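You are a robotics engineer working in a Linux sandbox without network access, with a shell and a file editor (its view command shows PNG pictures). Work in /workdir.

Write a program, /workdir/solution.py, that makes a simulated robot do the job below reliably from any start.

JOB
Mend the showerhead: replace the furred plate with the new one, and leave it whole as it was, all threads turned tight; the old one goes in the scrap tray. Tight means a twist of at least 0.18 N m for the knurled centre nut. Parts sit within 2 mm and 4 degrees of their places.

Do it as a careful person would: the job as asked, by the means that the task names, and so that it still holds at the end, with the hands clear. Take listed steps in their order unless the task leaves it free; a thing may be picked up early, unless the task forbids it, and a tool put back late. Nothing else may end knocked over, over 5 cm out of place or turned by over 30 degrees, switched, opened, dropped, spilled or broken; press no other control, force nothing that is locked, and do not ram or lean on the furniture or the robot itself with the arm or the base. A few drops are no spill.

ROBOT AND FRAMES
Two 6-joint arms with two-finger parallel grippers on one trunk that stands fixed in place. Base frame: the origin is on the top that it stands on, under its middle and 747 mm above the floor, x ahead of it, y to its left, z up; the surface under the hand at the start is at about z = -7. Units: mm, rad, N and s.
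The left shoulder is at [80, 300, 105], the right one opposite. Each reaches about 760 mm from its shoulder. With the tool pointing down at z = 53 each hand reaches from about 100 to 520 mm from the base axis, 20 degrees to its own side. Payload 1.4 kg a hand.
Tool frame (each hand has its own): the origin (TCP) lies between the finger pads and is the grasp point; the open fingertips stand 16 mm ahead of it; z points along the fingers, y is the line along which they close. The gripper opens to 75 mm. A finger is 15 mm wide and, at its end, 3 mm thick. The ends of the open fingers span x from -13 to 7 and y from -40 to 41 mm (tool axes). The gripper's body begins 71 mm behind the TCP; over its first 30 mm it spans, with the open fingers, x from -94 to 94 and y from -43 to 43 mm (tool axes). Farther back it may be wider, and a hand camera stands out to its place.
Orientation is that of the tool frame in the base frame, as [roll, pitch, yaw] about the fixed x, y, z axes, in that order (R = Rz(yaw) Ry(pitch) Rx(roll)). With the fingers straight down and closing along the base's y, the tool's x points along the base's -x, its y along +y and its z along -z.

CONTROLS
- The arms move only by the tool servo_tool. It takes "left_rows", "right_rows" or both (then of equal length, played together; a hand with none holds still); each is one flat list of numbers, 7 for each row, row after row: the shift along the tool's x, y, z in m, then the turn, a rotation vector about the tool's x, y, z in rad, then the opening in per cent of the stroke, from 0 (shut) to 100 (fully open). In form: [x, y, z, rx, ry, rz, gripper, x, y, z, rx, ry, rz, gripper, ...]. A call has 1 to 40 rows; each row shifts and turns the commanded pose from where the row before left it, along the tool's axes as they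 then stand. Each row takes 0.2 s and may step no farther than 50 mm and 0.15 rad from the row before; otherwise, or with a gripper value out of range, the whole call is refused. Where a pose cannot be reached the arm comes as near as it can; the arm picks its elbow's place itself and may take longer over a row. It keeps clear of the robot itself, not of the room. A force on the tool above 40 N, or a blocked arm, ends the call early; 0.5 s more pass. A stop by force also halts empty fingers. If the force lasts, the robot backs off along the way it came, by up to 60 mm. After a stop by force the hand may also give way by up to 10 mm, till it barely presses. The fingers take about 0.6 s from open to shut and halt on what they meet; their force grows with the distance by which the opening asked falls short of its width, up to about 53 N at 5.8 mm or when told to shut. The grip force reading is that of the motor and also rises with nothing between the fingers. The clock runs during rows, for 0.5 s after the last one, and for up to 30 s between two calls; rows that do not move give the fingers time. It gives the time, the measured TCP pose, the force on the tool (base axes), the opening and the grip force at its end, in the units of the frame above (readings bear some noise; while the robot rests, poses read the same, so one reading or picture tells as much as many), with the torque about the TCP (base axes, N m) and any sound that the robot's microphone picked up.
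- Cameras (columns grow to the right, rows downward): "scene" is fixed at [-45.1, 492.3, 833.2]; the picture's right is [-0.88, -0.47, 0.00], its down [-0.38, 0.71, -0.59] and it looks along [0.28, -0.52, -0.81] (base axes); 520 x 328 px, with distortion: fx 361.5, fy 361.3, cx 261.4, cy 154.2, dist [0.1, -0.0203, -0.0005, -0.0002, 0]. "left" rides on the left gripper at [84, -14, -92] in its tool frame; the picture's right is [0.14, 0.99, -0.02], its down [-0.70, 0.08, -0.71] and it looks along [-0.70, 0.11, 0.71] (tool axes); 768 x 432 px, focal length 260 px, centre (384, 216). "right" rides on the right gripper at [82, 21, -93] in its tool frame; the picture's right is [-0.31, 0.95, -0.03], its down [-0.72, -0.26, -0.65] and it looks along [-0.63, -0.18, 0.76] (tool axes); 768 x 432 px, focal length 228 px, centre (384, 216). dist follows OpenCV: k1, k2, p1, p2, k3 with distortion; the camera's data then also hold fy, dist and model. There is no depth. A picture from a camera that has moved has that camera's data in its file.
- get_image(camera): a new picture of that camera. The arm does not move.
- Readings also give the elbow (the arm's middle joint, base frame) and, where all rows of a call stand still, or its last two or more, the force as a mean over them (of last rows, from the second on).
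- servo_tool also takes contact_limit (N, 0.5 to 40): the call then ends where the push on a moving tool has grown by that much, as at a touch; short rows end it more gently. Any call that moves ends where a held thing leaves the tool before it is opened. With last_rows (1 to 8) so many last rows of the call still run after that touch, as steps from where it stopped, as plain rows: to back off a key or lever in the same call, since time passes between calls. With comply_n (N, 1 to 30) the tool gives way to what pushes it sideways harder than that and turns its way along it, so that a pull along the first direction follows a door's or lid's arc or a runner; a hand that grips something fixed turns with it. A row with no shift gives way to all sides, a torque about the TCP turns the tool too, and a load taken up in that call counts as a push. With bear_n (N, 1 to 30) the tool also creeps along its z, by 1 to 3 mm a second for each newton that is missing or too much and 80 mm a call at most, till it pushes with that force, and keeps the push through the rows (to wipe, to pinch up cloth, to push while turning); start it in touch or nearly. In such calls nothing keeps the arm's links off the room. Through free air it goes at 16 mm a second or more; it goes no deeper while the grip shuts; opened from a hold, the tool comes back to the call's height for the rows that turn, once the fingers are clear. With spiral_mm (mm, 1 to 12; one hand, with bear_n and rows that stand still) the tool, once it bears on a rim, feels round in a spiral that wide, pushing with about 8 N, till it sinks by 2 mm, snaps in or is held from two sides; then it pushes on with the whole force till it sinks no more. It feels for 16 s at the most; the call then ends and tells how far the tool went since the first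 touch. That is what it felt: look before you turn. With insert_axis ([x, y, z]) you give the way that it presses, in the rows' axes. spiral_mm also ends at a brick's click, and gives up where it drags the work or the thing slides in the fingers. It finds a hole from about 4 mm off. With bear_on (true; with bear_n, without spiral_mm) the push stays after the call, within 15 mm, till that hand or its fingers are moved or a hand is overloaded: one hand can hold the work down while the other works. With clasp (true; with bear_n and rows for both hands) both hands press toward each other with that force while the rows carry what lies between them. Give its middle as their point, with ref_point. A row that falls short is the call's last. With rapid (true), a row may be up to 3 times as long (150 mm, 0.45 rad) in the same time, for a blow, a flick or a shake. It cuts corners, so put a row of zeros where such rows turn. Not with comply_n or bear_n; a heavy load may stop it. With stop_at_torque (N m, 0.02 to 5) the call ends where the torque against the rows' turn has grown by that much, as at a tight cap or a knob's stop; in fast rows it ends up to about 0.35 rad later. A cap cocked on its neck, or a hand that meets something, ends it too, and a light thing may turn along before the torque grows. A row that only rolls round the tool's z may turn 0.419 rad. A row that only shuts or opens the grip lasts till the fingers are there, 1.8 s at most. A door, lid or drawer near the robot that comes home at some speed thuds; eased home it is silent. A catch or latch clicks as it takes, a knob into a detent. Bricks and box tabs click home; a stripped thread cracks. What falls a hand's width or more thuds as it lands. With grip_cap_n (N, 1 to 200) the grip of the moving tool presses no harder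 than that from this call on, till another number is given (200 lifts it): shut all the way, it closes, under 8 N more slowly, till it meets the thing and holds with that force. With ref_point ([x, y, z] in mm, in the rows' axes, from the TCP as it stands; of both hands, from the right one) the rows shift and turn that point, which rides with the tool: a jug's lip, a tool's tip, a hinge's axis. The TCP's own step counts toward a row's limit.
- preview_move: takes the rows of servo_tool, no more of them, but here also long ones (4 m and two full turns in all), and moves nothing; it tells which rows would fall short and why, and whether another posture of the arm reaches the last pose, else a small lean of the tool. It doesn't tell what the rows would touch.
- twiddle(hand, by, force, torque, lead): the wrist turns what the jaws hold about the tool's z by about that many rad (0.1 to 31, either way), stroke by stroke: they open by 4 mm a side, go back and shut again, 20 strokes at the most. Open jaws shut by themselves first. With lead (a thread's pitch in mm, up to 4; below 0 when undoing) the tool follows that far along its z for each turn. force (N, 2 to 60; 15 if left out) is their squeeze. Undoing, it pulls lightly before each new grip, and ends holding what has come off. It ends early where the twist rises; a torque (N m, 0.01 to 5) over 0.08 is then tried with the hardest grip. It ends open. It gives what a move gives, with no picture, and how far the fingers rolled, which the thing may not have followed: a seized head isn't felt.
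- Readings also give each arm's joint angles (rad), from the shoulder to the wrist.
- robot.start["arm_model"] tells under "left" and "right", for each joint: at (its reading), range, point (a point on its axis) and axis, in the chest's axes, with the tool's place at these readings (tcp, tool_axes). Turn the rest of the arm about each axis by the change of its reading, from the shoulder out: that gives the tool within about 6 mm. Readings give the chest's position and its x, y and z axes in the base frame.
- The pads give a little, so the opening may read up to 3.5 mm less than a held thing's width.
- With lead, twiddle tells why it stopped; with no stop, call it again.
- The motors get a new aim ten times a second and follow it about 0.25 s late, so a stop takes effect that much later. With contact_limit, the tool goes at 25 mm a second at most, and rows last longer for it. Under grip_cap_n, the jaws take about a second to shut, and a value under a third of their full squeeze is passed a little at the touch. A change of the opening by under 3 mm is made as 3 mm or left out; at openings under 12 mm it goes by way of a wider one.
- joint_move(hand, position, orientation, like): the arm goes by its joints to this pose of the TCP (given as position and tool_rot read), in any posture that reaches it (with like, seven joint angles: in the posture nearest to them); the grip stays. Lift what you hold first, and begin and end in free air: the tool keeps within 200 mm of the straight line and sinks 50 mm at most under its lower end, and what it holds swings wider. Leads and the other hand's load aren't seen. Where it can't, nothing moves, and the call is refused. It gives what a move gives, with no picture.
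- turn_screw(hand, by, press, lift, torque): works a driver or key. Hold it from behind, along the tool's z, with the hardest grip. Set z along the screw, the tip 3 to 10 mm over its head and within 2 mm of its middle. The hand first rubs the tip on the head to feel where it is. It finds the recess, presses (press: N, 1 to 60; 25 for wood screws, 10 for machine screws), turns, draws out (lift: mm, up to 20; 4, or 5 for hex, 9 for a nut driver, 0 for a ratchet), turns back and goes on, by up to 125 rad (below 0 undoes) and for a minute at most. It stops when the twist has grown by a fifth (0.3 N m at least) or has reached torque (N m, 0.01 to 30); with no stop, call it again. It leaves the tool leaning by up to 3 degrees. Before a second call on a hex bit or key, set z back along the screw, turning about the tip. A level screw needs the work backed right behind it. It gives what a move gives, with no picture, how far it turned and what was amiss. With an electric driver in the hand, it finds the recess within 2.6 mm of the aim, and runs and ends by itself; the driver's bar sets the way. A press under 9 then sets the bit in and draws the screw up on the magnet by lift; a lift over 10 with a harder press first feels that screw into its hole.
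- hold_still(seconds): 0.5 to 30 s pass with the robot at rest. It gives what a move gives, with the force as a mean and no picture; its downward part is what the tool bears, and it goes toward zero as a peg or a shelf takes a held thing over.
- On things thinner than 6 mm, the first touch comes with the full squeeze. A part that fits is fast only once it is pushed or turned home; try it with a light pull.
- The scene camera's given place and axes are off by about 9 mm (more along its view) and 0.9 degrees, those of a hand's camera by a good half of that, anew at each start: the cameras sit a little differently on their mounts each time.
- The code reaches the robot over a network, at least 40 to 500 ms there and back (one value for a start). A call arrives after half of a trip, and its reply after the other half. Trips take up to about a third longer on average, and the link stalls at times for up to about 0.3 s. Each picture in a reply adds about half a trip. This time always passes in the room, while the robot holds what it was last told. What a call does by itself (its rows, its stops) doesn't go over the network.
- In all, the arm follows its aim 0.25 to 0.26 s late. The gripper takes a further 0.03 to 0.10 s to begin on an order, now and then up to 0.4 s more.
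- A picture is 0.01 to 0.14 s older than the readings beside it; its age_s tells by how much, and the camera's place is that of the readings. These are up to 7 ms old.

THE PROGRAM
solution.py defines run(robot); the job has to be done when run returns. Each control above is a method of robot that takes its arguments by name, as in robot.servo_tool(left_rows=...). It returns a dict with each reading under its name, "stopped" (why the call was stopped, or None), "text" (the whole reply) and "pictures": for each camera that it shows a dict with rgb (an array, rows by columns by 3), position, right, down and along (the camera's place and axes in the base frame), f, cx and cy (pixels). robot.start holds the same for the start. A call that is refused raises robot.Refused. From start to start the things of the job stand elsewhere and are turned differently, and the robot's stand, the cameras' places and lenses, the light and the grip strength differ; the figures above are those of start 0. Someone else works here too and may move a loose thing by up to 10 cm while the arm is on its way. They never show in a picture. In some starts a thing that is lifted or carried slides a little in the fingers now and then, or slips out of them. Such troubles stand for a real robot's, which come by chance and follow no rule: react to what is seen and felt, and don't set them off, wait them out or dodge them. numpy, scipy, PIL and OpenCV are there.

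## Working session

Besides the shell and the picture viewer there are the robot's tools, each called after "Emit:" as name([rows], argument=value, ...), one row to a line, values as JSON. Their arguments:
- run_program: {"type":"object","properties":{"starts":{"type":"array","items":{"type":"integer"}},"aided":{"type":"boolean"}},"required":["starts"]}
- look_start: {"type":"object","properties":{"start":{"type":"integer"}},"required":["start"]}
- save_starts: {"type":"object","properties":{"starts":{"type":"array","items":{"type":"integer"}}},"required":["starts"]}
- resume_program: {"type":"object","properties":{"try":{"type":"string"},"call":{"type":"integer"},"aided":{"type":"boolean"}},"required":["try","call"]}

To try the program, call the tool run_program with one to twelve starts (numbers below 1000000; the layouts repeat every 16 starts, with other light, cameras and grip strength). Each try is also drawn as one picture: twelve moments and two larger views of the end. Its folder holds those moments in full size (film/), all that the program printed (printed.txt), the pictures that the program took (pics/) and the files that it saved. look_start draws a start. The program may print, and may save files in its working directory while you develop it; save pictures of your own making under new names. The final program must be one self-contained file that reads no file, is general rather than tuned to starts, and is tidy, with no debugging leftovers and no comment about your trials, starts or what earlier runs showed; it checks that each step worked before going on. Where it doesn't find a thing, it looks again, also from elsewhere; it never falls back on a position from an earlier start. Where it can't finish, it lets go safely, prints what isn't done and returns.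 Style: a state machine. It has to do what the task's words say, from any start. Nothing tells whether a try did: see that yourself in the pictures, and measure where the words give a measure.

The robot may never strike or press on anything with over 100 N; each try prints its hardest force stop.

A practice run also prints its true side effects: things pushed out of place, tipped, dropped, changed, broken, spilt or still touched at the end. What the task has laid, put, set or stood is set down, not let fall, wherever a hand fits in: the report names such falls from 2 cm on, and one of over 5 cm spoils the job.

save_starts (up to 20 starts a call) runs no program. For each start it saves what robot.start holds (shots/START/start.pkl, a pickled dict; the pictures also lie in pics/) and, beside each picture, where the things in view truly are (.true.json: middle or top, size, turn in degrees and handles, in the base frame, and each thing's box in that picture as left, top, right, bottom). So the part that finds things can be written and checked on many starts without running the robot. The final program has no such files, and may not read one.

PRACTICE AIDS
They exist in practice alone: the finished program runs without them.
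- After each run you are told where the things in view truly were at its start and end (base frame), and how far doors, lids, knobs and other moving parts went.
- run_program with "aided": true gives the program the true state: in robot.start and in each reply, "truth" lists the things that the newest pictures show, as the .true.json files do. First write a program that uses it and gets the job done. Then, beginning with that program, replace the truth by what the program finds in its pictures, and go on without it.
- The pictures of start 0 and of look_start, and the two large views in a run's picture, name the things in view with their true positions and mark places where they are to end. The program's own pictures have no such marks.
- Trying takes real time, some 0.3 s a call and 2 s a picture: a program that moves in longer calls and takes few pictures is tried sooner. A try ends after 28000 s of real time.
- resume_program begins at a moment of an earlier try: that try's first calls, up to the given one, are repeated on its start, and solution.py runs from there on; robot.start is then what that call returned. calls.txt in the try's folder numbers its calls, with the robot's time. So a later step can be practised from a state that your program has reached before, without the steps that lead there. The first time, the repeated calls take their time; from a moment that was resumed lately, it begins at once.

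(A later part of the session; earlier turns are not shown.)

```bash
cd /workdir && cat dev/parts/40_bench*
```

```text
# ---------------------------------------------------------- finding and placing

class Bench:
    """What is known of the things on the table, and how to find, take and lay them."""
    # Where a hand looks around from: radius, outward azimuth, height, outward heading.
    OUTLOOKS = ((200, 0.6, 170, 0), (200, -0.2, 180, 0), (200, -0.9, 180, 0), (330, -0.7, 170, -1.2),
                (300, 0.3, 170, -1.4), (330, -0.3, 170, 1.2))

    def __init__(self, arms):
        self.arms = arms
        self.scale = 1.0       # of the showerhead's parts
        self.nut_bloom = 1.0   # how much larger the camera renders the nut's top
        self.table = 0.0
        self.places = {}       # where each part was last seen
        self.head = None       # the middle of the plate's face in the showerhead
        self.tray = None
        self.cells = plane_grid(np.array([250.0, 0, 0]), 700, 5.0)[80:210]
        self.bare = np.zeros(self.cells.shape[:2], bool)

    def nearest_arm(self, point):
        return min(self.arms, key=lambda arm: apart(point, arm.base))

    def make_way_for(self, arm):
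        for other in self.arms:
            if other is not arm and other.azimuth(other.tcp) * other.side < 0.4:
                other.park()

    def look_around(self, arm):
        """Views that together show the arm's side of the table."""
        self.make_way_for(arm)
        for radius, azimuth, height, heading in self.OUTLOOKS:
            arm.hover(arm.polar(radius, azimuth * arm.side, 0), heading * arm.side, height)
            if arm.opening:
                arm.shut()
            yield arm.look()

    def survey(self, arm):
        """Note roughly where the plates and the tray are."""
        best = Counter()
        for view in self.look_around(arm):
            below = np.r_[view.tcp[:2], self.table]
            for name, height in ((NEW, PLATE_THICKNESS), (OLD, HEAD_HEIGHT)):
                for plate in find_plates(view, below + UP * height, 300, self.scale, spread=0.14):
                    if plate.name == name and plate.quality > best[name]:
                        self.places[name], best[name] = plate.centre, plate.quality
            tray = find_tray(view, below + UP * TRAY_RIM, 250)
            note("tray", tray=tray)  #DBG
            if tray and tray.quality > (self.tray.quality if self.tray else 0.5):
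                self.tray = tray

    def map_bare_mat(self, arm):
        cells = self.cells + UP * self.table
        self.bare[:] = False
        for view in self.look_around(arm):
            self.bare |= view.on_mat(cells) & (apart(cells, view.origin) < 330)

    def bare_spot(self, arm, radius, near, reached_by):
        """A place for a part of this radius, with room to spare, and the heading for it."""
        room = 5.0 * cv2.distanceTransform(np.uint8(self.bare), cv2.DIST_L2, 5) - radius
        for name, place in self.places.items():
            if name != arm.load.name:
                room = np.minimum(room, apart(self.cells, place) - PLATE_RADIUS - radius)
        fit = (room > 5) & (apart(self.cells, self.head) > 110) & (self.cells[..., 0] > 100)
        for taker in reached_by:
            distance = apart(self.cells, taker.base)
            fit &= (distance > 180) & (distance < REACH - 25)
        merit = np.minimum(room, 60) - 0.1 * apart(self.cells, near)
        for _ in range(12):
            if not fit.any():
                break
            spot = self.cells[fit][merit[fit].argmax()] + UP * self.table
            heading = arm.clear_heading(spot + UP * 18)
            note("spot", spot=spot, room=room[fit][merit[fit].argmax()], heading=heading)  #DBG
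            if heading is not None:
                return spot, heading
            fit &= apart(self.cells, spot) > 12
        raise Trouble("there is no room on the mat")

    def see(self, view, name, near, half):
        """The part within half of near, or None."""
        if name == NUT:
            size = self.scale * self.nut_bloom
            seen = find_nut(view, near, half, size) or fit_nut(view, near, size)
        else:
            plates = find_plates(view, near, half, self.scale)
            seen = next((plate for plate in plates if plate.name == name), None)
        note("see", name=name, seen=seen, near=near)  #DBG
        if seen:
            self.places[name] = seen.centre
        return seen

    def search(self, name):
        """Look over the whole table for a part that is not where it was."""
        first = self.nearest_arm(self.places[name])
        for arm in sorted(self.arms, key=lambda arm: arm is not first):
            for view in self.look_around(arm):
                if self.see(view, name, np.r_[view.tcp[:2], self.table + self.stature(name)], 260):
                    return
        raise Trouble(f"the {name} is nowhere to be seen")

    def stature(self, name):
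        """How high the face by which a part is known lies over its foot."""
        return self.scale * (NUT_HEIGHT if name == NUT else PLATE_THICKNESS)

    def grasp_height(self, name):
        """How high the TCP is held over that face."""
        return TIP_CORNER[2] + (2.0 - self.stature(NUT) if name == NUT else 2.5)

    def grip(self, arm, name, force=LIGHT_GRIP):
        arm.shut(force)
        note("grip", name=name, width=arm.width, force=force)  #DBG
        if abs(arm.width + PAD_GIVE - self.scale * (NUT_WIDTH if name == NUT else HUB_WIDTH)) > 3.5:
            arm.open()
            raise Trouble(f"the fingers did not close on the {name}")

    def see_load(self, arm, view=None):
        """Measure how the held part sits in the fingers."""
        view = view or arm.look()
        name, centre = arm.load.name, arm.tcp + arm.tool @ arm.load.centre
        normal = arm.tool @ arm.load.normal
        if name == NUT:
            seen = fit_nut(view, centre, self.scale * self.nut_bloom, normal, half=10)
        else:
            seen = next(iter(find_plates(view, centre, 20, self.scale, normal=normal)), None)
        if not seen:
            raise Trouble(f"the {name} does not show in the fingers")
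        arm.load = Seen(name, (seen.centre - arm.tcp) @ arm.tool, seen.normal @ arm.tool)
        note("load", load=arm.load, q=seen.quality)  #DBG
        return seen

    def take(self, arm, name, heading=None):
        """Come down on a part in stages, looking at each, and grip it."""
        self.make_way_for(arm)
        aim = Seen(name, self.places[name], UP)
        height = self.grasp_height(name)
        if heading is None:
            heading = arm.clear_heading(aim.centre + UP * height)
        if heading is None:
            raise Trouble(f"the {arm.name} hand cannot come down on the {name}")
        arm.travel(aim.centre + UP * (height + 55), arm.pointing_down(aim.centre, heading))
        arm.open()
        for above, allowed in ((24, 40), (0, 8), (0, 5)):
            seen = self.see(arm.look(), name, aim.centre, 140)
            if not seen:
                self.search(name)
            if not seen or apart(seen.centre, aim.centre) > allowed:
                raise Trouble(f"the {name} is not where it was")
            aim = seen
            if name != NUT and not arm.tilt_fix.any():
                arm.level_on(aim)
                aim = self.see(arm.look(), name, aim.centre, 30) or aim
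            arm.settle(aim.centre + aim.normal * (height + above),
                       arm.pointing_down(aim.centre, heading, aim.normal))
        self.grip(arm, name)
        arm.load = Seen(name, UP * height, -UP)
        return self.see_load(arm)

    def pose_for_load(self, arm, centre, heading, normal=UP):
        """The hand's pose that brings the held part to this one."""
        tool = arm.pointing_down(centre, heading, normal) @ swing(arm.load.normal, -UP)
        return centre - tool @ arm.load.centre, tool

    def carry(self, arm, tcp, tool):
        """Travel low, where a part has not far to fall, but high over the showerhead."""
        tall = ~self.bare & (apart(self.cells, self.head) < 330) & (self.tray.room_around(self.cells) < -15)
        for place in self.places.values():
            tall &= apart(self.cells, place) > PLATE_RADIUS + 15
        tall = self.cells[tall | (apart(self.cells, self.head) < 65)]
        reach = 25 + (35 if arm.load.name == NUT else PLATE_RADIUS * self.scale)
        hang = max(arm.load.centre[2] + self.stature(arm.load.name), TIP_CORNER[2])

        def height(point):
            if apart(point, self.head) < reach:
                return hang + self.head[2] + STUD_TOP * self.scale + 20
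            if apart(point, tall).min() < reach:
                return hang + self.head[2] + 25
            return hang + self.table + TRAY_RIM + 15

        arm.travel(tcp, tool, height)

    def lay(self, arm, floor, heading, clearance=20.0):
        """Lower the held part onto floor by touch, let go and rise."""
        name = arm.load.name
        centre = floor + UP * self.stature(name)
        if apart(arm.tcp, floor) > 35:
            self.carry(arm, *self.pose_for_load(arm, centre + UP * clearance, heading))
        self.see_load(arm)
        tcp, tool = self.pose_for_load(arm, centre, heading)
        arm.settle(tcp + UP * clearance, tool, tolerance=2.0)
        touched = arm.touch(tcp - UP * 25)
        note("lay", name=name, touched=touched, err=arm.tcp - tcp)  #DBG
        if not touched or arm.tcp[2] > tcp[2] + 12:
            self.bare &= apart(self.cells, floor) > 20
            raise Trouble(f"the {name} found no rest where it was to be laid")
        self.places[name] = arm.tcp + arm.tool @ arm.load.centre
        arm.open()
        arm.settle(arm.tcp + UP * 45, tool, tries=1)

    def look_at_tray(self, arm):
        """Come down over the tray till it shows where it was expected: the view and heading."""
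        self.make_way_for(arm)
        for _ in range(4):
            expected = np.r_[self.tray.centre[:2], self.table + TRAY_RIM]
            heading = arm.clear_heading(expected) or 0.0
            pose = expected + UP * 45, arm.pointing_down(expected, heading)
            if arm.load:
                self.carry(arm, *pose)
            else:
                arm.travel(*pose)
            view = arm.look()
            tray = find_tray(view, expected, 130, [self.tray.size] if arm.load else TRAY_SIZES)
            note("tray", tray=tray)  #DBG
            self.tray = tray or self.search_tray(arm)
            if tray and apart(tray.centre, expected) < 20:
                return view, heading
        raise Trouble("the tray does not stay in its place")

    def search_tray(self, arm):
        for view in self.look_around(arm):
            tray = find_tray(view, np.r_[view.tcp[:2], self.table + TRAY_RIM], 250, [self.tray.size])
            if tray and tray.quality > 0.5:
                return tray
        raise Trouble("the tray is nowhere to be seen")
```

```bash
cd /workdir && cat dev/parts/50_job*; cat dev/build.sh; cat dev/debug_tail.py
```

```text
# -------------------------------------------------------------------- the job

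class State(Enum):
    """The steps in their order, each with what it has to achieve."""
    PREPARE = "calibrating the hand cameras"
    SURVEY = "finding the parts"
    MEASURE = "measuring the showerhead"
    UNSCREW = "unscrewing the nut"
    LAY_NUT = "laying the nut aside"
    TAKE_OLD = "taking the furred plate"
    SCRAP_OLD = "laying the furred plate in the tray"
    TAKE_NEW = "taking the new plate"
    FIT_NEW = "seating the new plate"
    TAKE_NUT = "taking the nut"
    START_NUT = "starting the nut on its thread"
    TIGHTEN = "tightening the nut"
    CHECK = "checking the finished work"
    DONE = "done"


class Job:
    """The state machine: each state has a method of its name that returns the next."""
    ATTEMPTS = 6

    def __init__(self, robot):
        link = Link(robot)
        self.arms = [Arm(link, "left"), Arm(link, "right")]
        self.bench = Bench(self.arms)
        self.fitter = None       # the arm that works at the showerhead
        self.seat_terms = None   # how the seated plate appears, over the heading
        self.nut_height = None   # of the nut's top over the plate's face, at scale 1

    def run(self):
        state, failures = State.PREPARE, Counter()
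        while state is not State.DONE:
            note("state", state=state.name)  #DBG
            try:
                state = getattr(self, state.name.lower())()
            except Trouble as trouble:
                failures[state] += 1
                print(f"Trouble while {state.value}: {trouble}.")
                note("trouble", text=str(trouble))  #DBG
                if failures[state] == self.ATTEMPTS:
                    self.give_up(state)
                    return
        print("The showerhead is mended.")

    def give_up(self, state):
        states = list(State)
        print("Not done:", "; ".join(step.value for step in states[states.index(state):-1]))
        for arm in self.arms:
            try:
                if arm.load:
                    arm.touch(np.r_[arm.tcp[:2], self.bench.table])
                arm.open()
                arm.park()
            except Trouble as trouble:
                print(f"The {arm.name} arm could not be parked: {trouble}.")

    # Helpers at the showerhead

    def seat(self, heading):
        """The middle and normal of the seated plate's face, as they appear at this heading."""
        eye, ray, normal = ([1, np.cos(heading), np.sin(heading)] @ self.seat_terms).reshape(3, 3)
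        return eye + ray * self.bench.scale, normal / norm(normal)

    def set_scale(self, scale):
        bench = self.bench
        bench.scale = scale
        bench.head = bench.places[OLD] = self.seat(SWING)[0]
        bench.table = bench.head[2] - HEAD_HEIGHT * scale
        bench.places[NEW][2] = bench.table + bench.stature(NEW)

    def over_seat(self, heading, height):
        centre, normal = self.seat(heading)
        return centre + normal * height, self.fitter.pointing_down(centre, heading, normal)

    def see_seat(self, view, heading):
        """The plate that lies in the showerhead, or None."""
        centre, normal = self.seat(heading)
        plates = find_plates(view, centre, 25, self.bench.scale, normal=normal)
        note("seat", d=[(p.name, p.centre - centre, angle_between(p.normal, normal)) for p in plates])  #DBG
        return next((plate for plate in plates if norm(plate.centre - centre) < 6), None)

    def see_nut_height(self, view, plate):
        """How high the nut's top stands on the plate's axis, and how enlarged it shows."""
        scale = self.bench.scale
        guess = plate.centre + plate.normal * (NUT_SEATED + 4) * scale
        nut = fit_nut(view, guess, scale, plate.normal, half=8)
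        if not nut:
            raise Trouble("the nut does not show on its stud")
        lines = np.column_stack([plate.normal, view.origin - nut.centre])
        height, ratio = np.linalg.lstsq(lines, view.origin - plate.centre, rcond=None)[0]
        note("nutheight", height=height / scale, ratio=ratio, q=nut.quality)  #DBG
        return height / scale, ratio

    def gauge_nut(self, heading):
        """Update the nut's height from a picture."""
        view = self.fitter.look()
        plate = self.see_seat(view, heading)
        if not plate:
            raise Trouble("no plate shows in the showerhead")
        self.nut_height = self.see_nut_height(view, plate)[0]

    def nut_pose(self, heading, rise=0.0):
        bench = self.bench
        return self.over_seat(heading, self.nut_height * bench.scale + bench.grasp_height(NUT) + rise)

    def roll(self, start, end, lead=0.0, speed=0.145, **options):
        """Turn the hand about the stud from one heading to another, rising by lead a turn."""
        headings = np.linspace(start, end, int(abs(end - start) / speed) + 2)
        poses = [self.nut_pose(at, lead * (at - start) / (2 * np.pi)) for at in headings]
        offset = self.fitter.tcp - poses[0][0]
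        fix = self.fitter.tool @ self.fitter.leaned(*poses[0]).T
        poses = [(tcp + offset, fix @ tool) for tcp, tool in poses[1:]]
        return self.fitter.drive(self.fitter.rows_to(poses, angle_step=0.149), **options)

    def grip_nut_at(self, heading, force):
        """Bring the open fingers round the nut on its stud and shut them."""
        arm = self.fitter
        tcp, tool = self.nut_pose(heading)
        arm.open()
        if norm(arm.tcp - tcp) < 20:
            self.roll(arm.heading(arm.tcp, arm.tool), heading)
        else:
            arm.travel(tcp + UP * 26, tool)
            arm.settle(tcp + UP * 22, tool, tolerance=1.5)
        arm.settle(tcp, tool)
        self.bench.grip(arm, NUT, force)

    def nut_comes_off(self):
        """Pull lightly on the gripped nut, once it is near the top of the stud."""
        if self.nut_height < NUT_STARTED - 3:
            return False
        return not self.fitter.touch(self.fitter.tcp + UP * 7, steer=False)

    # The states

    def prepare(self):
        for arm in self.arms:
            arm.hover(arm.polar(230, arm.azimuth(arm.tcp), 0), height=160)
            arm.park()
        for arm in self.arms:
            self.bench.make_way_for(arm)
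            arm.calibrate()
        return State.SURVEY

    def survey(self):
        bench = self.bench
        for arm in self.arms:
            bench.survey(arm)
        if len(bench.places) < 2 or not bench.tray:
            raise Trouble("the plates and the tray were not all seen")
        bench.head = bench.places[OLD]
        self.fitter = bench.nearest_arm(bench.head)
        return State.MEASURE

    def measure(self):
        """Level the arm on the head; views from three sides give its size and place."""
        arm, bench = self.fitter, self.bench
        bench.make_way_for(arm)
        views, plates, headings = [], [], np.array([0, -SWING, 0, SWING])
        for heading, height in zip(headings, (90, 65, 65, 65)):
            place = bench.places[OLD]
            pose = place + UP * height, arm.pointing_down(place, heading)
            arm.travel(*pose, height=lambda point: place[2] + 65)
            arm.open(STROKE)
            views.append(arm.look())
            plates.append(bench.see(views[-1], OLD, place, 60))
            if not plates[-1]:
                raise Trouble("the furred plate does not show from above")
            if len(plates) == 1:
                arm.level_on(plates[0])
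        views, plates, headings = views[1:], plates[1:], headings[1:]
        self.nut_height, bench.nut_bloom = np.median(list(map(self.see_nut_height, views, plates)), axis=0)
        eyes = np.array([view.origin for view in views])
        rays = ([plate.centre for plate in plates] - eyes) / bench.scale
        terms = np.column_stack([np.ones(3), np.cos(headings), np.sin(headings)])
        self.seat_terms = np.linalg.solve(terms, np.hstack([eyes, rays, [p.normal for p in plates]]))
        spread = rays - rays.mean(0)
        self.set_scale(-np.sum(spread * eyes) / np.sum(spread ** 2))
        note("measure", scale=bench.scale, table=bench.table)  #DBG
        bench.look_at_tray(bench.nearest_arm(bench.tray.centre))
        bench.map_bare_mat(arm)
        return State.UNSCREW

    def unscrew(self):
        arm, bench, widths = self.fitter, self.bench, []
        for stroke in range(40):
            self.grip_nut_at(-SWING, FIRM_GRIP if stroke < 2 else LIGHT_GRIP)
            widths.append(arm.width + PAD_GIVE)
            self.set_scale(np.mean(widths) / NUT_WIDTH)
            self.roll(-SWING, SWING, PITCH)
            self.nut_height += PITCH * SWING / np.pi
            if self.nut_comes_off():
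                arm.load, bench.places[NUT] = Seen(NUT, UP * bench.grasp_height(NUT), -UP), arm.tcp
                note("measure", scale=bench.scale, table=bench.table)  #DBG
                return State.LAY_NUT
            if stroke % 4 == 3:
                self.gauge_nut(SWING)
        raise Trouble("the nut does not come off")

    def lay_nut(self):
        arm, bench = self.fitter, self.bench
        if not arm.load:
            bench.take(arm, NUT)
        bench.lay(arm, *bench.bare_spot(arm, NUT_WIDTH / 2, (bench.head + arm.polar(250, 0, 0)) / 2, [arm]))
        return State.TAKE_OLD

    def pass_over(self, arm):
        """Lay the held plate where the other arm can take it."""
        bench = self.bench
        near = np.array([200.0, 0, 0])
        bench.lay(arm, *bench.bare_spot(arm, PLATE_RADIUS * bench.scale, near, self.arms))

    def arm_for(self, name, wanted):
        """The wanted arm if it reaches the part, else the nearest."""
        place = self.bench.places[name]
        return wanted if apart(place, wanted.base) < REACH else self.bench.nearest_arm(place)

    def take_old(self):
        bench = self.bench
        if norm(bench.places[OLD] - bench.head) < 15:
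            arm = self.fitter
            plate = bench.take(arm, OLD, SWING)
            note("taught", d=plate.centre - self.seat(SWING)[0])  #DBG
            clear = arm.tcp + plate.normal * (STUD_TOP + 20) * bench.scale
            arm.drive(arm.rows_to([(clear, arm.tool)], step=4))
        else:
            bench.take(self.arm_for(OLD, bench.nearest_arm(bench.tray.centre)), OLD)
        return State.SCRAP_OLD

    def holder(self):
        return next((arm for arm in self.arms if arm.load), None)

    def scrap_old(self):
        arm, bench = self.holder(), self.bench
        if not arm:
            return State.TAKE_OLD
        if apart(bench.tray.centre, arm.base) > REACH:
            self.pass_over(arm)
            return State.TAKE_OLD
        heading = bench.look_at_tray(arm)[1]
        bench.lay(arm, np.r_[bench.tray.centre[:2], bench.table + 4], heading, TRAY_RIM + 8)
        return State.TAKE_NEW if self.old_is_scrapped(arm) else State.TAKE_OLD

    def old_is_scrapped(self, arm):
        bench = self.bench
        plate = bench.see(bench.look_at_tray(arm)[0], OLD, bench.places[OLD], 140)
        note("scrapped", room=plate and bench.tray.room_around(plate.centre))  #DBG
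        return (plate is not None and angle_between(plate.normal, UP) < 0.12
                and bench.tray.room_around(plate.centre) > 0.7 * PLATE_RADIUS)

    def take_new(self):
        self.bench.take(self.arm_for(NEW, self.fitter), NEW)
        return State.FIT_NEW

    def fit_new(self):
        arm, bench = self.holder(), self.bench
        if arm is not self.fitter:
            if arm:
                self.pass_over(arm)
            return State.TAKE_NEW
        centre, normal = self.seat(SWING)
        entry = (STUD_TOP + PLATE_THICKNESS) * bench.scale
        bench.carry(arm, *bench.pose_for_load(arm, centre + normal * (entry + 20), SWING, normal))
        bench.see_load(arm)
        home, tool = bench.pose_for_load(arm, centre, SWING, normal)
        for gap in (12, 7, 3):
            arm.settle(home + normal * (entry + gap), tool, tolerance=0.5, tries=3)
        note("entry", err=arm.tcp - home - normal * (entry + 3))  #DBG
        if not arm.touch(home + normal * (entry - 4)):
            arm.touch(home - normal * 15, steer=False)
        note("in", err=arm.tcp - home)  #DBG
        if (arm.tcp - home) @ normal > 2.5:
            arm.drive([np.zeros(6)] * 10, bear_n=8, spiral_mm=5)
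            note("spiral", err=arm.tcp - home)  #DBG
        if (bench.see_load(arm).centre - centre) @ normal > 12:
            raise Trouble("the plate did not go over the stud")
        bench.places[NEW] = centre
        arm.open(STROKE)
        arm.settle(*self.over_seat(SWING, 60), tries=2)
        plate = self.see_seat(arm.look(), SWING)
        if not plate or abs((plate.centre - centre) @ normal) > 2:
            raise Trouble("the plate does not lie on its seat")
        return State.TAKE_NUT

    def take_nut(self):
        self.bench.take(self.fitter, NUT)
        return State.START_NUT

    def start_nut(self):
        arm, bench = self.fitter, self.bench
        if not arm.load:
            return State.TAKE_NUT
        centre, normal = self.seat(SWING)
        entry = (STUD_TOP + NUT_HEIGHT) * bench.scale
        bench.carry(arm, *bench.pose_for_load(arm, centre + normal * (entry + 20), SWING, normal))
        for gap in (10, 6, 3):
            view = arm.look()
            bench.see_load(arm, view)
            plate = self.see_seat(view, SWING)
            if plate:
                centre, normal = plate.centre, plate.normal
            home, tool = bench.pose_for_load(arm, centre + normal * entry, SWING, normal)
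            arm.settle(home + normal * gap, tool, tolerance=0.5, tries=3)
        arm.touch(home - normal * 15)
        note("on", err=arm.tcp - home)  #DBG
        self.gauge_nut(SWING)
        if self.nut_height > NUT_STARTED + 1.5:
            arm.drive([np.zeros(6)] * 10, bear_n=5, spiral_mm=4)
            self.gauge_nut(SWING)
            note("spiral", err=arm.tcp - home)  #DBG
        self.roll(SWING, -SWING, bear_n=4)
        note("started", err=arm.tcp - home)  #DBG
        if self.nut_comes_off():
            raise Trouble("the thread did not catch")
        self.gauge_nut(-SWING)
        arm.open()
        return State.TIGHTEN

    def tighten(self):
        arm = self.fitter
        for stroke in range(40):
            self.grip_nut_at(SWING, LIGHT_GRIP)
            stopped = self.roll(SWING, -SWING, PITCH, stop_at_torque=0.18)
            heading = arm.heading(arm.tcp, arm.tool)
            self.nut_height -= PITCH * (SWING - heading) / (2 * np.pi)
            note("stroke", stopped=stopped, twist=arm.twist, heading=heading, force=arm.read("contact_force"))  #DBG
            if stopped or stroke % 4 == 3:
                self.gauge_nut(heading)
            if stopped and self.nut_height < NUT_SEATED + 1 and self.pull_tight():
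                return State.CHECK
        raise Trouble("the nut does not come tight")

    def pull_tight(self):
        """Turn on in small steps till the twist is there."""
        arm = self.fitter
        self.grip_nut_at(SWING, FIRM_GRIP)
        for _ in range(25):
            arm.drive([np.r_[0, 0, 0, 0, 0, 0.025]])
            note("tight", twist=arm.twist, heading=arm.heading(arm.tcp, arm.tool))  #DBG
            if arm.twist > TIGHT_TORQUE:
                return True
        return False

    def check(self):
        arm, bench = self.fitter, self.bench
        arm.open(STROKE)
        arm.travel(*self.over_seat(SWING, 65))
        self.gauge_nut(SWING)
        if not self.old_is_scrapped(bench.nearest_arm(bench.tray.centre)):
            raise Trouble("the furred plate does not lie in the tray")
        for arm in self.arms:
            arm.park()
        return State.DONE


def run(robot):
    Job(robot).run()
#!/bin/bash
cd /workdir
if [ "$1" = final ]; then cat dev/parts/*.py | grep -v '#DBG' > solution.py; else cat dev/parts/*.py dev/debug_tail.py > solution.py; fi
python -c "import ast;ast.parse(open('solution.py').read())" && wc -l solution.py


import pickle, copy, traceback, dataclasses
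LOG, NOTES = [], []
def note(kind, **kw):
    NOTES.append((len(LOG) - 1, kind, {k: (dataclasses.asdict(v) if dataclasses.is_dataclass(v) else copy.deepcopy(v)) for k, v in kw.items()}))
def _strip(r):
    return {k: ({c: {a: b for a, b in p.items() if a != 'rgb'} for c, p in v.items()} if k == 'pictures' else v) for k, v in r.items()}
class Spy:
    def __init__(s, robot):
        s.r, s.start, s.Refused = robot, robot.start, robot.Refused
        LOG.append(('start', {}, _strip(robot.start), ''))
    def __getattr__(s, name):
        def f(**kw):
            o = getattr(s.r, name)(**kw); LOG.append((name, kw, _strip(o), '')); return o
        return f
_run = run
def run(robot):
    try: _run(Spy(robot))
    except Exception: print(traceback.format_exc()[-700:])
    finally: pickle.dump((LOG, NOTES), open('log2.pkl', 'wb'))
```

```bash
cd /workdir; ls; ls runs 2>/dev/null | tail -12
```

```text
dev
pics
runs
shots
solution.py
start0
014_start7
014_start9
015_start10
015_start11
015_start12
015_start13
015_start14
015_start15
015_start25
015_start41
015_start8
015_start9
```

```bash
cd /workdir && dev/build.sh final && grep -n "note(\|DBG" solution.py | head; cp solution.py dev/solution_v1.py; python -m pyflakes solution.py 2>&1 | head
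```

```text
1190 solution.py
python3.13: No module named pyflakes
```

Emit:
run_program(starts=[112,113,114,115])

```text
start 112: the program ran to its end; ended at 781 s after 413 calls; force stops 0; side effects: none; picture: runs/016_start112/film.png
truly, at the start (base frame, mm): new plate middle [214.0, 308.0, 3.0], turned -82.0 degrees; knurled centre nut middle [253.0, 119.0, 77.0], turned -91.0 degrees; furred plate middle [253.0, 119.0, 58.0], turned -83.0 degrees; scrap tray top [239.0, -238.0, -3.0], turned -117.0 degrees; scrap tray middle [239.0, -238.0, 5.0], turned -117.0 degrees; polishing cloth middle [657.0, -396.0, 3.0], turned -89.0 degrees; leaflet middle [548.0, 10.0, 136.0], turned -92.0 degrees; cream cleaner middle [496.0, 650.0, 95.0], turned -58.0 degrees; cream cleaner flip lid middle [496.0, 650.0, 202.0], turned to -0.0 degrees (shut 0.0, open 150.0)
truly, at the end (base frame, mm): new plate middle [254.0, 119.0, 58.0], turned -79.0 degrees; knurled centre nut middle [224.0, 130.0, 71.0], turned -73.0 degrees; furred plate middle [238.0, -243.0, 7.0], turned 97.0 degrees; scrap tray top [239.0, -238.0, -3.0], turned -117.0 degrees; scrap tray middle [239.0, -238.0, 5.0], turned -117.0 degrees; cream cleaner flip lid middle [496.0, 650.0, 202.0], turned to -0.0 degrees (shut 0.0, open 150.0); cream cleaner middle [496.0, 650.0, 95.0], turned -58.0 degrees
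truly, parts that move: cream cleaner flip lid turns from 0 (shut) to 150 (open) degrees: -0 at the start, -0 to -0 on the way, -0 at the end
Trouble while tightening the nut: the fingers did not close on the nut.
Trouble while tightening the nut: the fingers did not close on the nut.
Trouble while tightening the nut: the fingers did not close on the nut.
Trouble while tightening the nut: the fingers did not close on the nut.
Trouble while tightening the nut: the fingers did not close on the nut.
Trouble while tightening the nut: the fingers did not close on the nut.
Not done: tightening the nut; checking the finished work

start 113: the program ran to its end; ended at 696 s after 445 calls; force stops 0; side effects: none; picture: runs/016_start113/film.png
truly, at the start (base frame, mm): new plate middle [252.0, 413.0, 8.0], turned 167.0 degrees; knurled centre nut middle [290.0, 218.0, 83.0], turned -159.0 degrees; furred plate middle [290.0, 218.0, 64.0], turned -76.0 degrees; scrap tray top [393.0, -83.0, 2.0], turned -96.0 degrees; scrap tray middle [393.0, -83.0, 11.0], turned -96.0 degrees; cream cleaner middle [496.0, 795.0, 96.0], turned -105.0 degrees; cream cleaner flip lid middle [495.0, 795.0, 198.0], turned to -0.0 degrees (shut 0.0, open 150.0); polishing cloth middle [759.0, -240.0, 8.0], turned -82.0 degrees
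truly, at the end (base frame, mm): new plate middle [290.0, 218.0, 64.0], turned -163.0 degrees; knurled centre nut middle [290.0, 218.0, 82.0], turned -38.0 degrees; furred plate middle [389.0, -79.0, 12.0], turned 99.0 degrees; scrap tray top [393.0, -83.0, 2.0], turned -96.0 degrees; scrap tray middle [393.0, -83.0, 11.0], turned -96.0 degrees
truly, parts that move: cream cleaner flip lid turns from 0 (shut) to 150 (open) degrees: -0 at the start, -0 to -0 on the way, -0 at the end
Trouble while taking the furred plate: the furred plate is not where it was.
Trouble while starting the nut on its thread: the nut slipped out of the fingers.
The showerhead is mended.

start 114: the program ran to its end; ended at 797 s after 461 calls; force stops 0; side effects: none; picture: runs/016_start114/film.png
truly, at the start (base frame, mm): new plate middle [280.0, 425.0, 3.0], turned -121.0 degrees; knurled centre nut middle [260.0, 152.0, 78.0], turned 162.0 degrees; furred plate middle [260.0, 152.0, 59.0], turned -89.0 degrees; scrap tray middle [207.0, -231.0, 6.0], turned -94.0 degrees; polishing cloth middle [606.0, -404.0, 3.0], turned -95.0 degrees; leaflet middle [497.0, -10.0, 126.0], turned -102.0 degrees
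truly, at the end (base frame, mm): new plate middle [259.0, 153.0, 59.0], turned -108.0 degrees; knurled centre nut middle [260.0, 152.0, 77.0], turned -89.0 degrees; furred plate middle [203.0, -234.0, 7.0], turned 54.0 degrees; scrap tray middle [207.0, -231.0, 6.0], turned -94.0 degrees; polishing cloth middle [606.0, -404.0, 3.0], turned -95.0 degrees; cream cleaner flip lid middle [633.0, 585.0, 204.0], turned to -0.0 degrees (shut 0.0, open 150.0)
truly, parts that move: cream cleaner flip lid turns from 0 (shut) to 150 (open) degrees: -0 at the start, -0 to -0 on the way, -0 at the end
Trouble while taking the furred plate: the furred plate is not where it was.
The showerhead is mended.

start 115: the program ran to its end; ended at 726 s after 444 calls; force stops 0; side effects: none; picture: runs/016_start115/film.png
truly, at the start (base frame, mm): new plate middle [294.0, 317.0, 3.0], turned -78.0 degrees; knurled centre nut middle [272.0, 139.0, 78.0], turned 16.0 degrees; furred plate middle [272.0, 139.0, 59.0], turned -96.0 degrees; scrap tray top [287.0, -231.0, -3.0], turned -89.0 degrees; leaflet middle [512.0, 188.0, 126.0], turned -91.0 degrees; scrap tray middle [287.0, -231.0, 6.0], turned -89.0 degrees; polishing cloth middle [554.0, -451.0, 3.0], turned -102.0 degrees; cream cleaner middle [627.0, 580.0, 102.0], turned -34.0 degrees; cream cleaner flip lid middle [626.0, 580.0, 216.0], turned to -0.0 degrees (shut 0.0, open 150.0)
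truly, at the end (base frame, mm): new plate middle [271.0, 140.0, 59.0], turned -37.0 degrees; knurled centre nut middle [272.0, 139.0, 76.0], turned 45.0 degrees; furred plate middle [287.0, -246.0, 7.0], turned 82.0 degrees; scrap tray top [287.0, -231.0, -3.0], turned -89.0 degrees; scrap tray middle [287.0, -231.0, 6.0], turned -89.0 degrees; polishing cloth middle [554.0, -451.0, 3.0], turned -102.0 degrees; leaflet middle [512.0, 188.0, 126.0], turned -91.0 degrees; cream cleaner flip lid middle [626.0, 580.0, 216.0], turned to -0.0 degrees (shut 0.0, open 150.0); cream cleaner middle [627.0, 580.0, 102.0], turned -34.0 degrees
truly, parts that move: cream cleaner flip lid turns from 0 (shut) to 150 (open) degrees: -0 at the start, -0 to -0 on the way, -0 at the end
The showerhead is mended.
```

View /workdir/runs/016_start112/film.png

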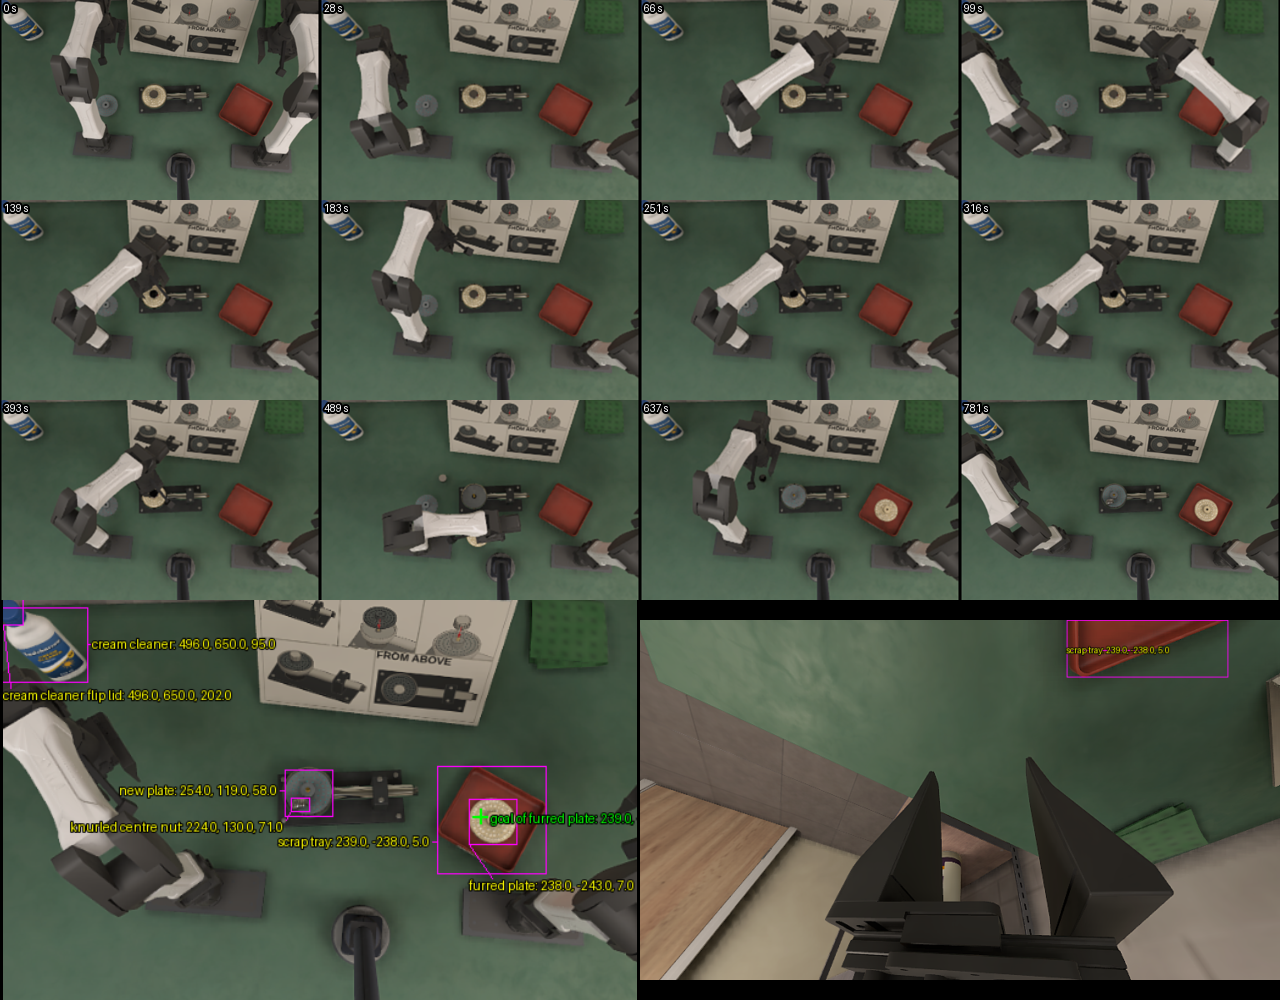

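```bash
cd /workdir && ls runs/016_start112 runs/016_start112/pics | tail -32 | tr '\n' ' '; tail -75 runs/016_start112/calls.txt | cut -c1-200
```

```text
330_left.json 330_left.png 333_left.json 333_left.png 341_left.json 341_left.png 343_left.json 343_left.png 367_left.json 367_left.png 371_left.json 371_left.png 376_left.json 376_left.png 383_left.json 383_left.png 386_left.json 386_left.png 389_left.json 389_left.png 391_left.json 391_left.png 395_left.json 395_left.png 399_left.json 399_left.png 409_left.json 409_left.png 411_left.json 411_left.png 413_left.json 413_left.png 339 646.9 s servo_tool
340 647.2 s get_image
341 649.0 s servo_tool
342 650.1 s servo_tool
343 650.6 s get_image
344 652.2 s servo_tool
345 654.9 s servo_tool
346 655.3 s get_image
347 661.4 s servo_tool
348 661.8 s get_image
349 663.3 s servo_tool
350 664.4 s servo_tool
351 665.5 s servo_tool
352 665.9 s get_image
353 667.3 s servo_tool
354 668.4 s servo_tool
355 669.5 s servo_tool
356 669.9 s get_image
357 671.4 s servo_tool
358 672.6 s servo_tool
359 673.7 s servo_tool
360 674.8 s servo_tool
361 676.0 s servo_tool
362 677.1 s servo_tool
363 678.2 s servo_tool
364 679.3 s servo_tool
365 679.9 s get_image
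366 697.8 s servo_tool
367 698.2 s get_image
368 703.5 s servo_tool
369 703.8 s get_image
370 706.2 s servo_tool
371 707.3 s servo_tool
372 712.2 s servo_tool
373 713.4 s servo_tool
374 714.5 s servo_tool
375 715.6 s servo_tool
376 716.9 s servo_tool
377 718.0 s servo_tool
378 719.1 s servo_tool
379 722.9 s servo_tool
380 724.2 s servo_tool
381 725.3 s servo_tool
382 726.4 s servo_tool
383 727.5 s servo_tool
384 728.6 s servo_tool
385 729.7 s servo_tool
386 733.6 s servo_tool
387 734.9 s servo_tool
388 736.0 s servo_tool
389 737.1 s servo_tool
390 738.2 s servo_tool
391 742.1 s servo_tool
392 743.7 s servo_tool
393 744.8 s servo_tool
394 745.9 s servo_tool
395 747.0 s servo_tool
396 750.8 s servo_tool
397 752.5 s servo_tool
398 753.7 s servo_tool
399 754.8 s servo_tool
400 756.0 s servo_tool
401 759.7 s servo_tool
402 761.2 s servo_tool
403 762.3 s servo_tool
404 763.5 s servo_tool
405 764.5 s servo_tool
406 765.7 s servo_tool
407 766.8 s servo_tool
408 770.5 s servo_tool
409 772.0 s servo_tool
410 773.1 s servo_tool
411 777.7 s servo_tool
412 778.8 s servo_tool
413 780.3 s servo_tool
```

```bash
cd /workdir && cat > dev/crop.py <<'EOF'
import sys,cv2,numpy as np
# crop.py cols scale x0 y0 x1 y1 files...
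cols=int(sys.argv[1]);sc=float(sys.argv[2]);x0,y0,x1,y1=map(int,sys.argv[3:7])
ims=[]
for f in sys.argv[7:]:
    im=cv2.imread(f)[y0:y1,x0:x1]; im=cv2.resize(im,None,fx=sc,fy=sc,interpolation=cv2.INTER_CUBIC)
    im=np.uint8(255*(im/255.)**0.75)
    cv2.putText(im,f.split('/')[-1][:-4],(4,14),0,.5,(0,255,255),1); ims.append(im)
while len(ims)%cols: ims.append(ims[0]*0)
cv2.imwrite('dev/m1.png',np.vstack([np.hstack(ims[i:i+cols]) for i in range(0,len(ims),cols)]))
EOF
P=runs/016_start112/pics; python dev/crop.py 3 2.2 290 70 510 260 $P/391_left.png $P/395_left.png $P/399_left.png $P/409_left.png $P/411_left.png $P/413_left.png && echo ok
```

```text
ok
```

View /workdir/dev/m1.png

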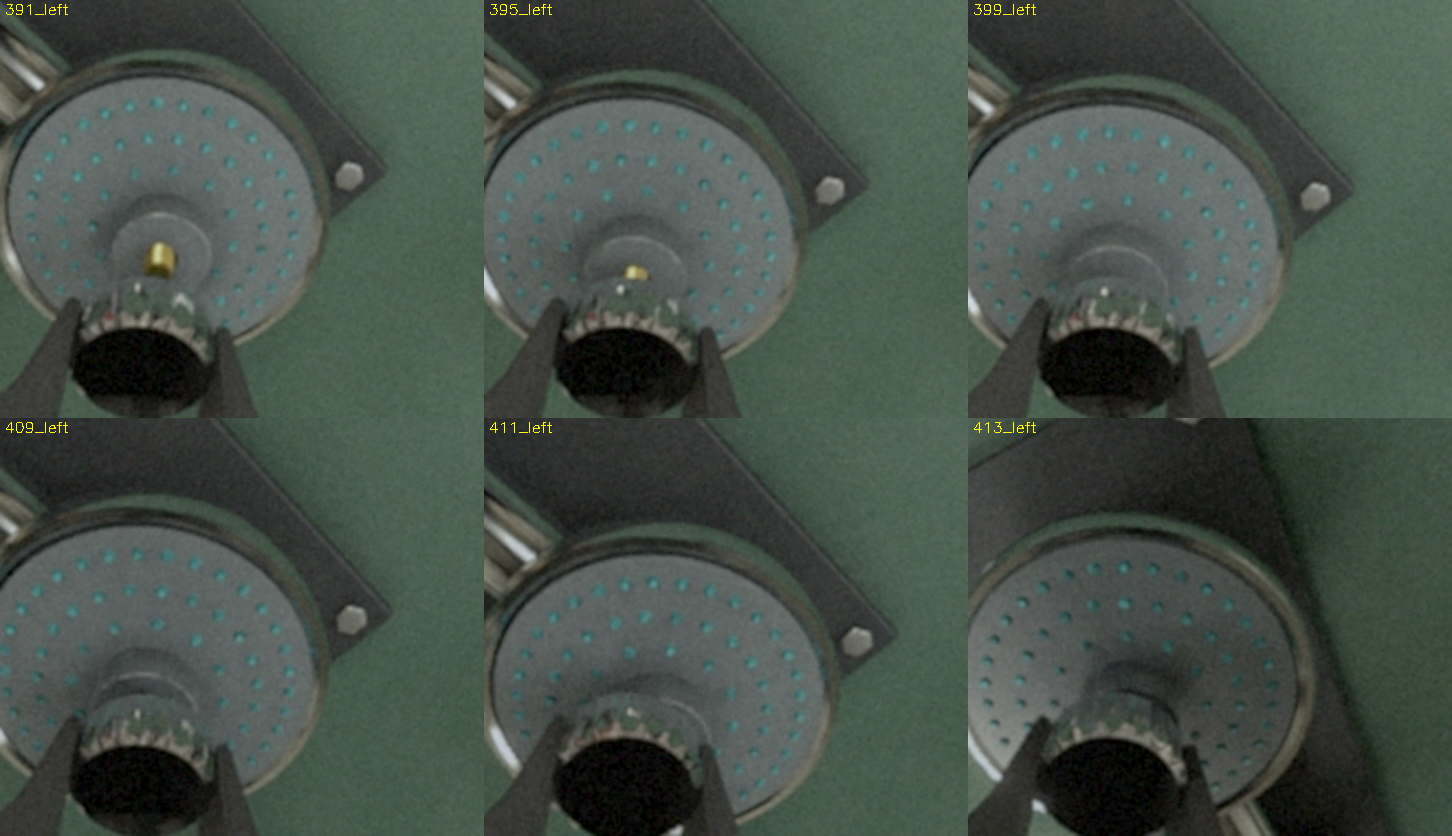

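```bash
cd /workdir; dev/build.sh; cat dev/calls.py dev/show.py dev/util.py | head -120
```

```text
1238 solution.py
from util import *
import sys
L,N=load2(sys.argv[1]); a,b=int(sys.argv[2]),int(sys.argv[3]); name=sys.argv[4] if len(sys.argv)>4 else 'zz'
for i in range(a,min(b+1,len(L))):
    n,kw,o,_=L[i]; h='right' if 'right_rows' in kw or kw.get('camera')=='right' else 'left'
    s=f'{i} {n[:5]} {h[0]}'
    if h+'_rows' in kw: R=np.array(kw[h+'_rows']).reshape(-1,7); s+=f' n{len(R)} d{fmt(R[:,:3].sum(0)*1000)} rz{R[:,5].sum():.2f} '+' '.join(f'{k[:7]}={v}' for k,v in kw.items() if 'rows' not in k)
    if h+'_position' in o: s+=f" p{fmt(np.array(o[h+'_position']))} F{fmt(np.array(o[h+'_contact_force']))} Tz{o[h+'_torque'][2]} w{o[h+'_gripper_width']} q4={o[h+'_joint angles'][4]:.2f}"
    for t in o.get('truth') or []:
        if t['name'].startswith(name): s+=f" T{[int(x) for x in t['centre']]} y{t['yaw']:.0f} t{t['tilt']}"
    s+=' '+str(o.get('stopped') or '')[8:70]+' '.join((k+':'+str(v))[:150] for k,v in o.items() if not k.startswith(('left_','right_','chest','stopped','left joints','right joints')) and k not in('text','time','truth','pictures','taken'))
    print(s)
from util import *
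import sys
# show.py rundir [from to] [kinds,comma | -excluded]
L,N=load2(sys.argv[1]); a,b=(int(sys.argv[2]),int(sys.argv[3])) if len(sys.argv)>3 else (0,1e9)
K=sys.argv[4] if len(sys.argv)>4 else '-'
for i,k,d in N:
    if a<=i<=b and k!='view' and ((k not in K[1:].split(',')) if K[0]=='-' else k in K.split(',')):
        print(i,k,' '.join(f'{x}={fmt(y)}' for x,y in d.items())[:200])
import pickle, cv2, numpy as np
from scipy.spatial.transform import Rotation as Rot
from scipy.optimize import least_squares
from scipy.ndimage import map_coordinates, gaussian_filter1d
np.set_printoptions(precision=2,suppress=True,linewidth=220)
def load(path):
    L=pickle.load(open(path+'/log.pkl','rb'))
    for e in L:
        for c,p in e[2].get('pictures',{}).items():
            p['rgb']=cv2.imdecode(np.frombuffer(p['png'],np.uint8),1)[...,::-1].copy()
    return L
def frames(L,h):
    out=[];last=None
    for i,(n,kw,r,tag) in enumerate(L):
        if h+'_position' in r: last=r
        if h in r.get('pictures',{}): out.append(dict(i=i,pic=r['pictures'][h],r=last,tag=tag,truth=r.get('truth')))
    return out
def camR(p): 
    M=np.stack([p['right'],p['down'],p['along']],1); u,s,vt=np.linalg.svd(M); return u@vt
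def proj(p,X):
    Y=(X-p['position'])@camR(p)
    return Y[...,:2]/Y[...,2:]*p['f']+[p['cx'],p['cy']]
def toolpose(r,h): return np.array(r[h+'_position']),Rot.from_euler('xyz',r[h+'_tool_rot']).as_matrix()
def truth(L,name,i=None):
    t0=None
    for k,e in enumerate(L):
        for t in e[2].get('truth') or []:
            if t['name']==name and 'centre' in t: t0=t
        if i is not None and k>=i and t0: break
    return t0
def lib():
    import glob,types,sys
    m=types.ModuleType('sol'); sys.modules['sol']=m
    exec(compile(''.join(open(f).read() for f in sorted(glob.glob('/workdir/dev/parts/*.py'))),'sol','exec'),m.__dict__); return m
def view(S,f,h,shift=np.zeros(3)):
    return S.View(f['pic'],*toolpose(f['r'],h),f['r'][h+'_gripper_width'],shift)

_lib=lib
def lib():
    m=_lib(); m.note=lambda *a,**k:None; return m
def load2(path): return pickle.load(open(path+'/log2.pkl','rb'))
def picfile(path,L,i):
    c=list(L[i][2]['pictures'])[0]; return f'{path}/pics/{i:03d}_{c}.png'
def view2(S,path,L,N,i):
    n=[k for j,t,k in N if j==i and t=='view'][0]; h=n['arm']
    r=[e[2] for e in L[:i+1] if 'left_position' in e[2]][-1]
    p=dict(L[i][2]['pictures'][h]); p['rgb']=cv2.imread(picfile(path,L,i))[...,::-1]
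    tcp,R=toolpose(r,h); az=np.arctan2(tcp[1]-(300 if h=='left' else -300),tcp[0]-60)
    fix=S.turn(S.turn(S.UP*az)@n['tilt'])
    p.update({k:fix@p[k] for k in('right','down','along')},position=tcp+fix@(p['position']-tcp))
    return S.View(p,tcp,fix@R,r[h+'_gripper_width'],n['shift'])
def fmt(v):
    if isinstance(v,dict): return '{'+' '.join(fmt(x) for x in v.values())+'}'
    if isinstance(v,np.ndarray): return '['+' '.join(('%.1f' if abs(v).max()>1.01 else '%.2f')%x for x in v.ravel())+']'
    if isinstance(v,(list,tuple)): return '('+' '.join(map(fmt,v))+')'
    if isinstance(v,(float,np.floating)): return '%.3g'%v
    return str(v)
def picfile(path,L,i):
    import glob,os
    F=sorted((f for f in glob.glob(path+'/pics/*.png') if not os.path.basename(f).startswith('000_')),key=lambda f:int(os.path.basename(f).split('_')[0]))
    I=[k for k,e in enumerate(L) if e[0]=='get_image']; assert len(F)==len(I),(len(F),len(I))
    return F[I.index(i)]
```

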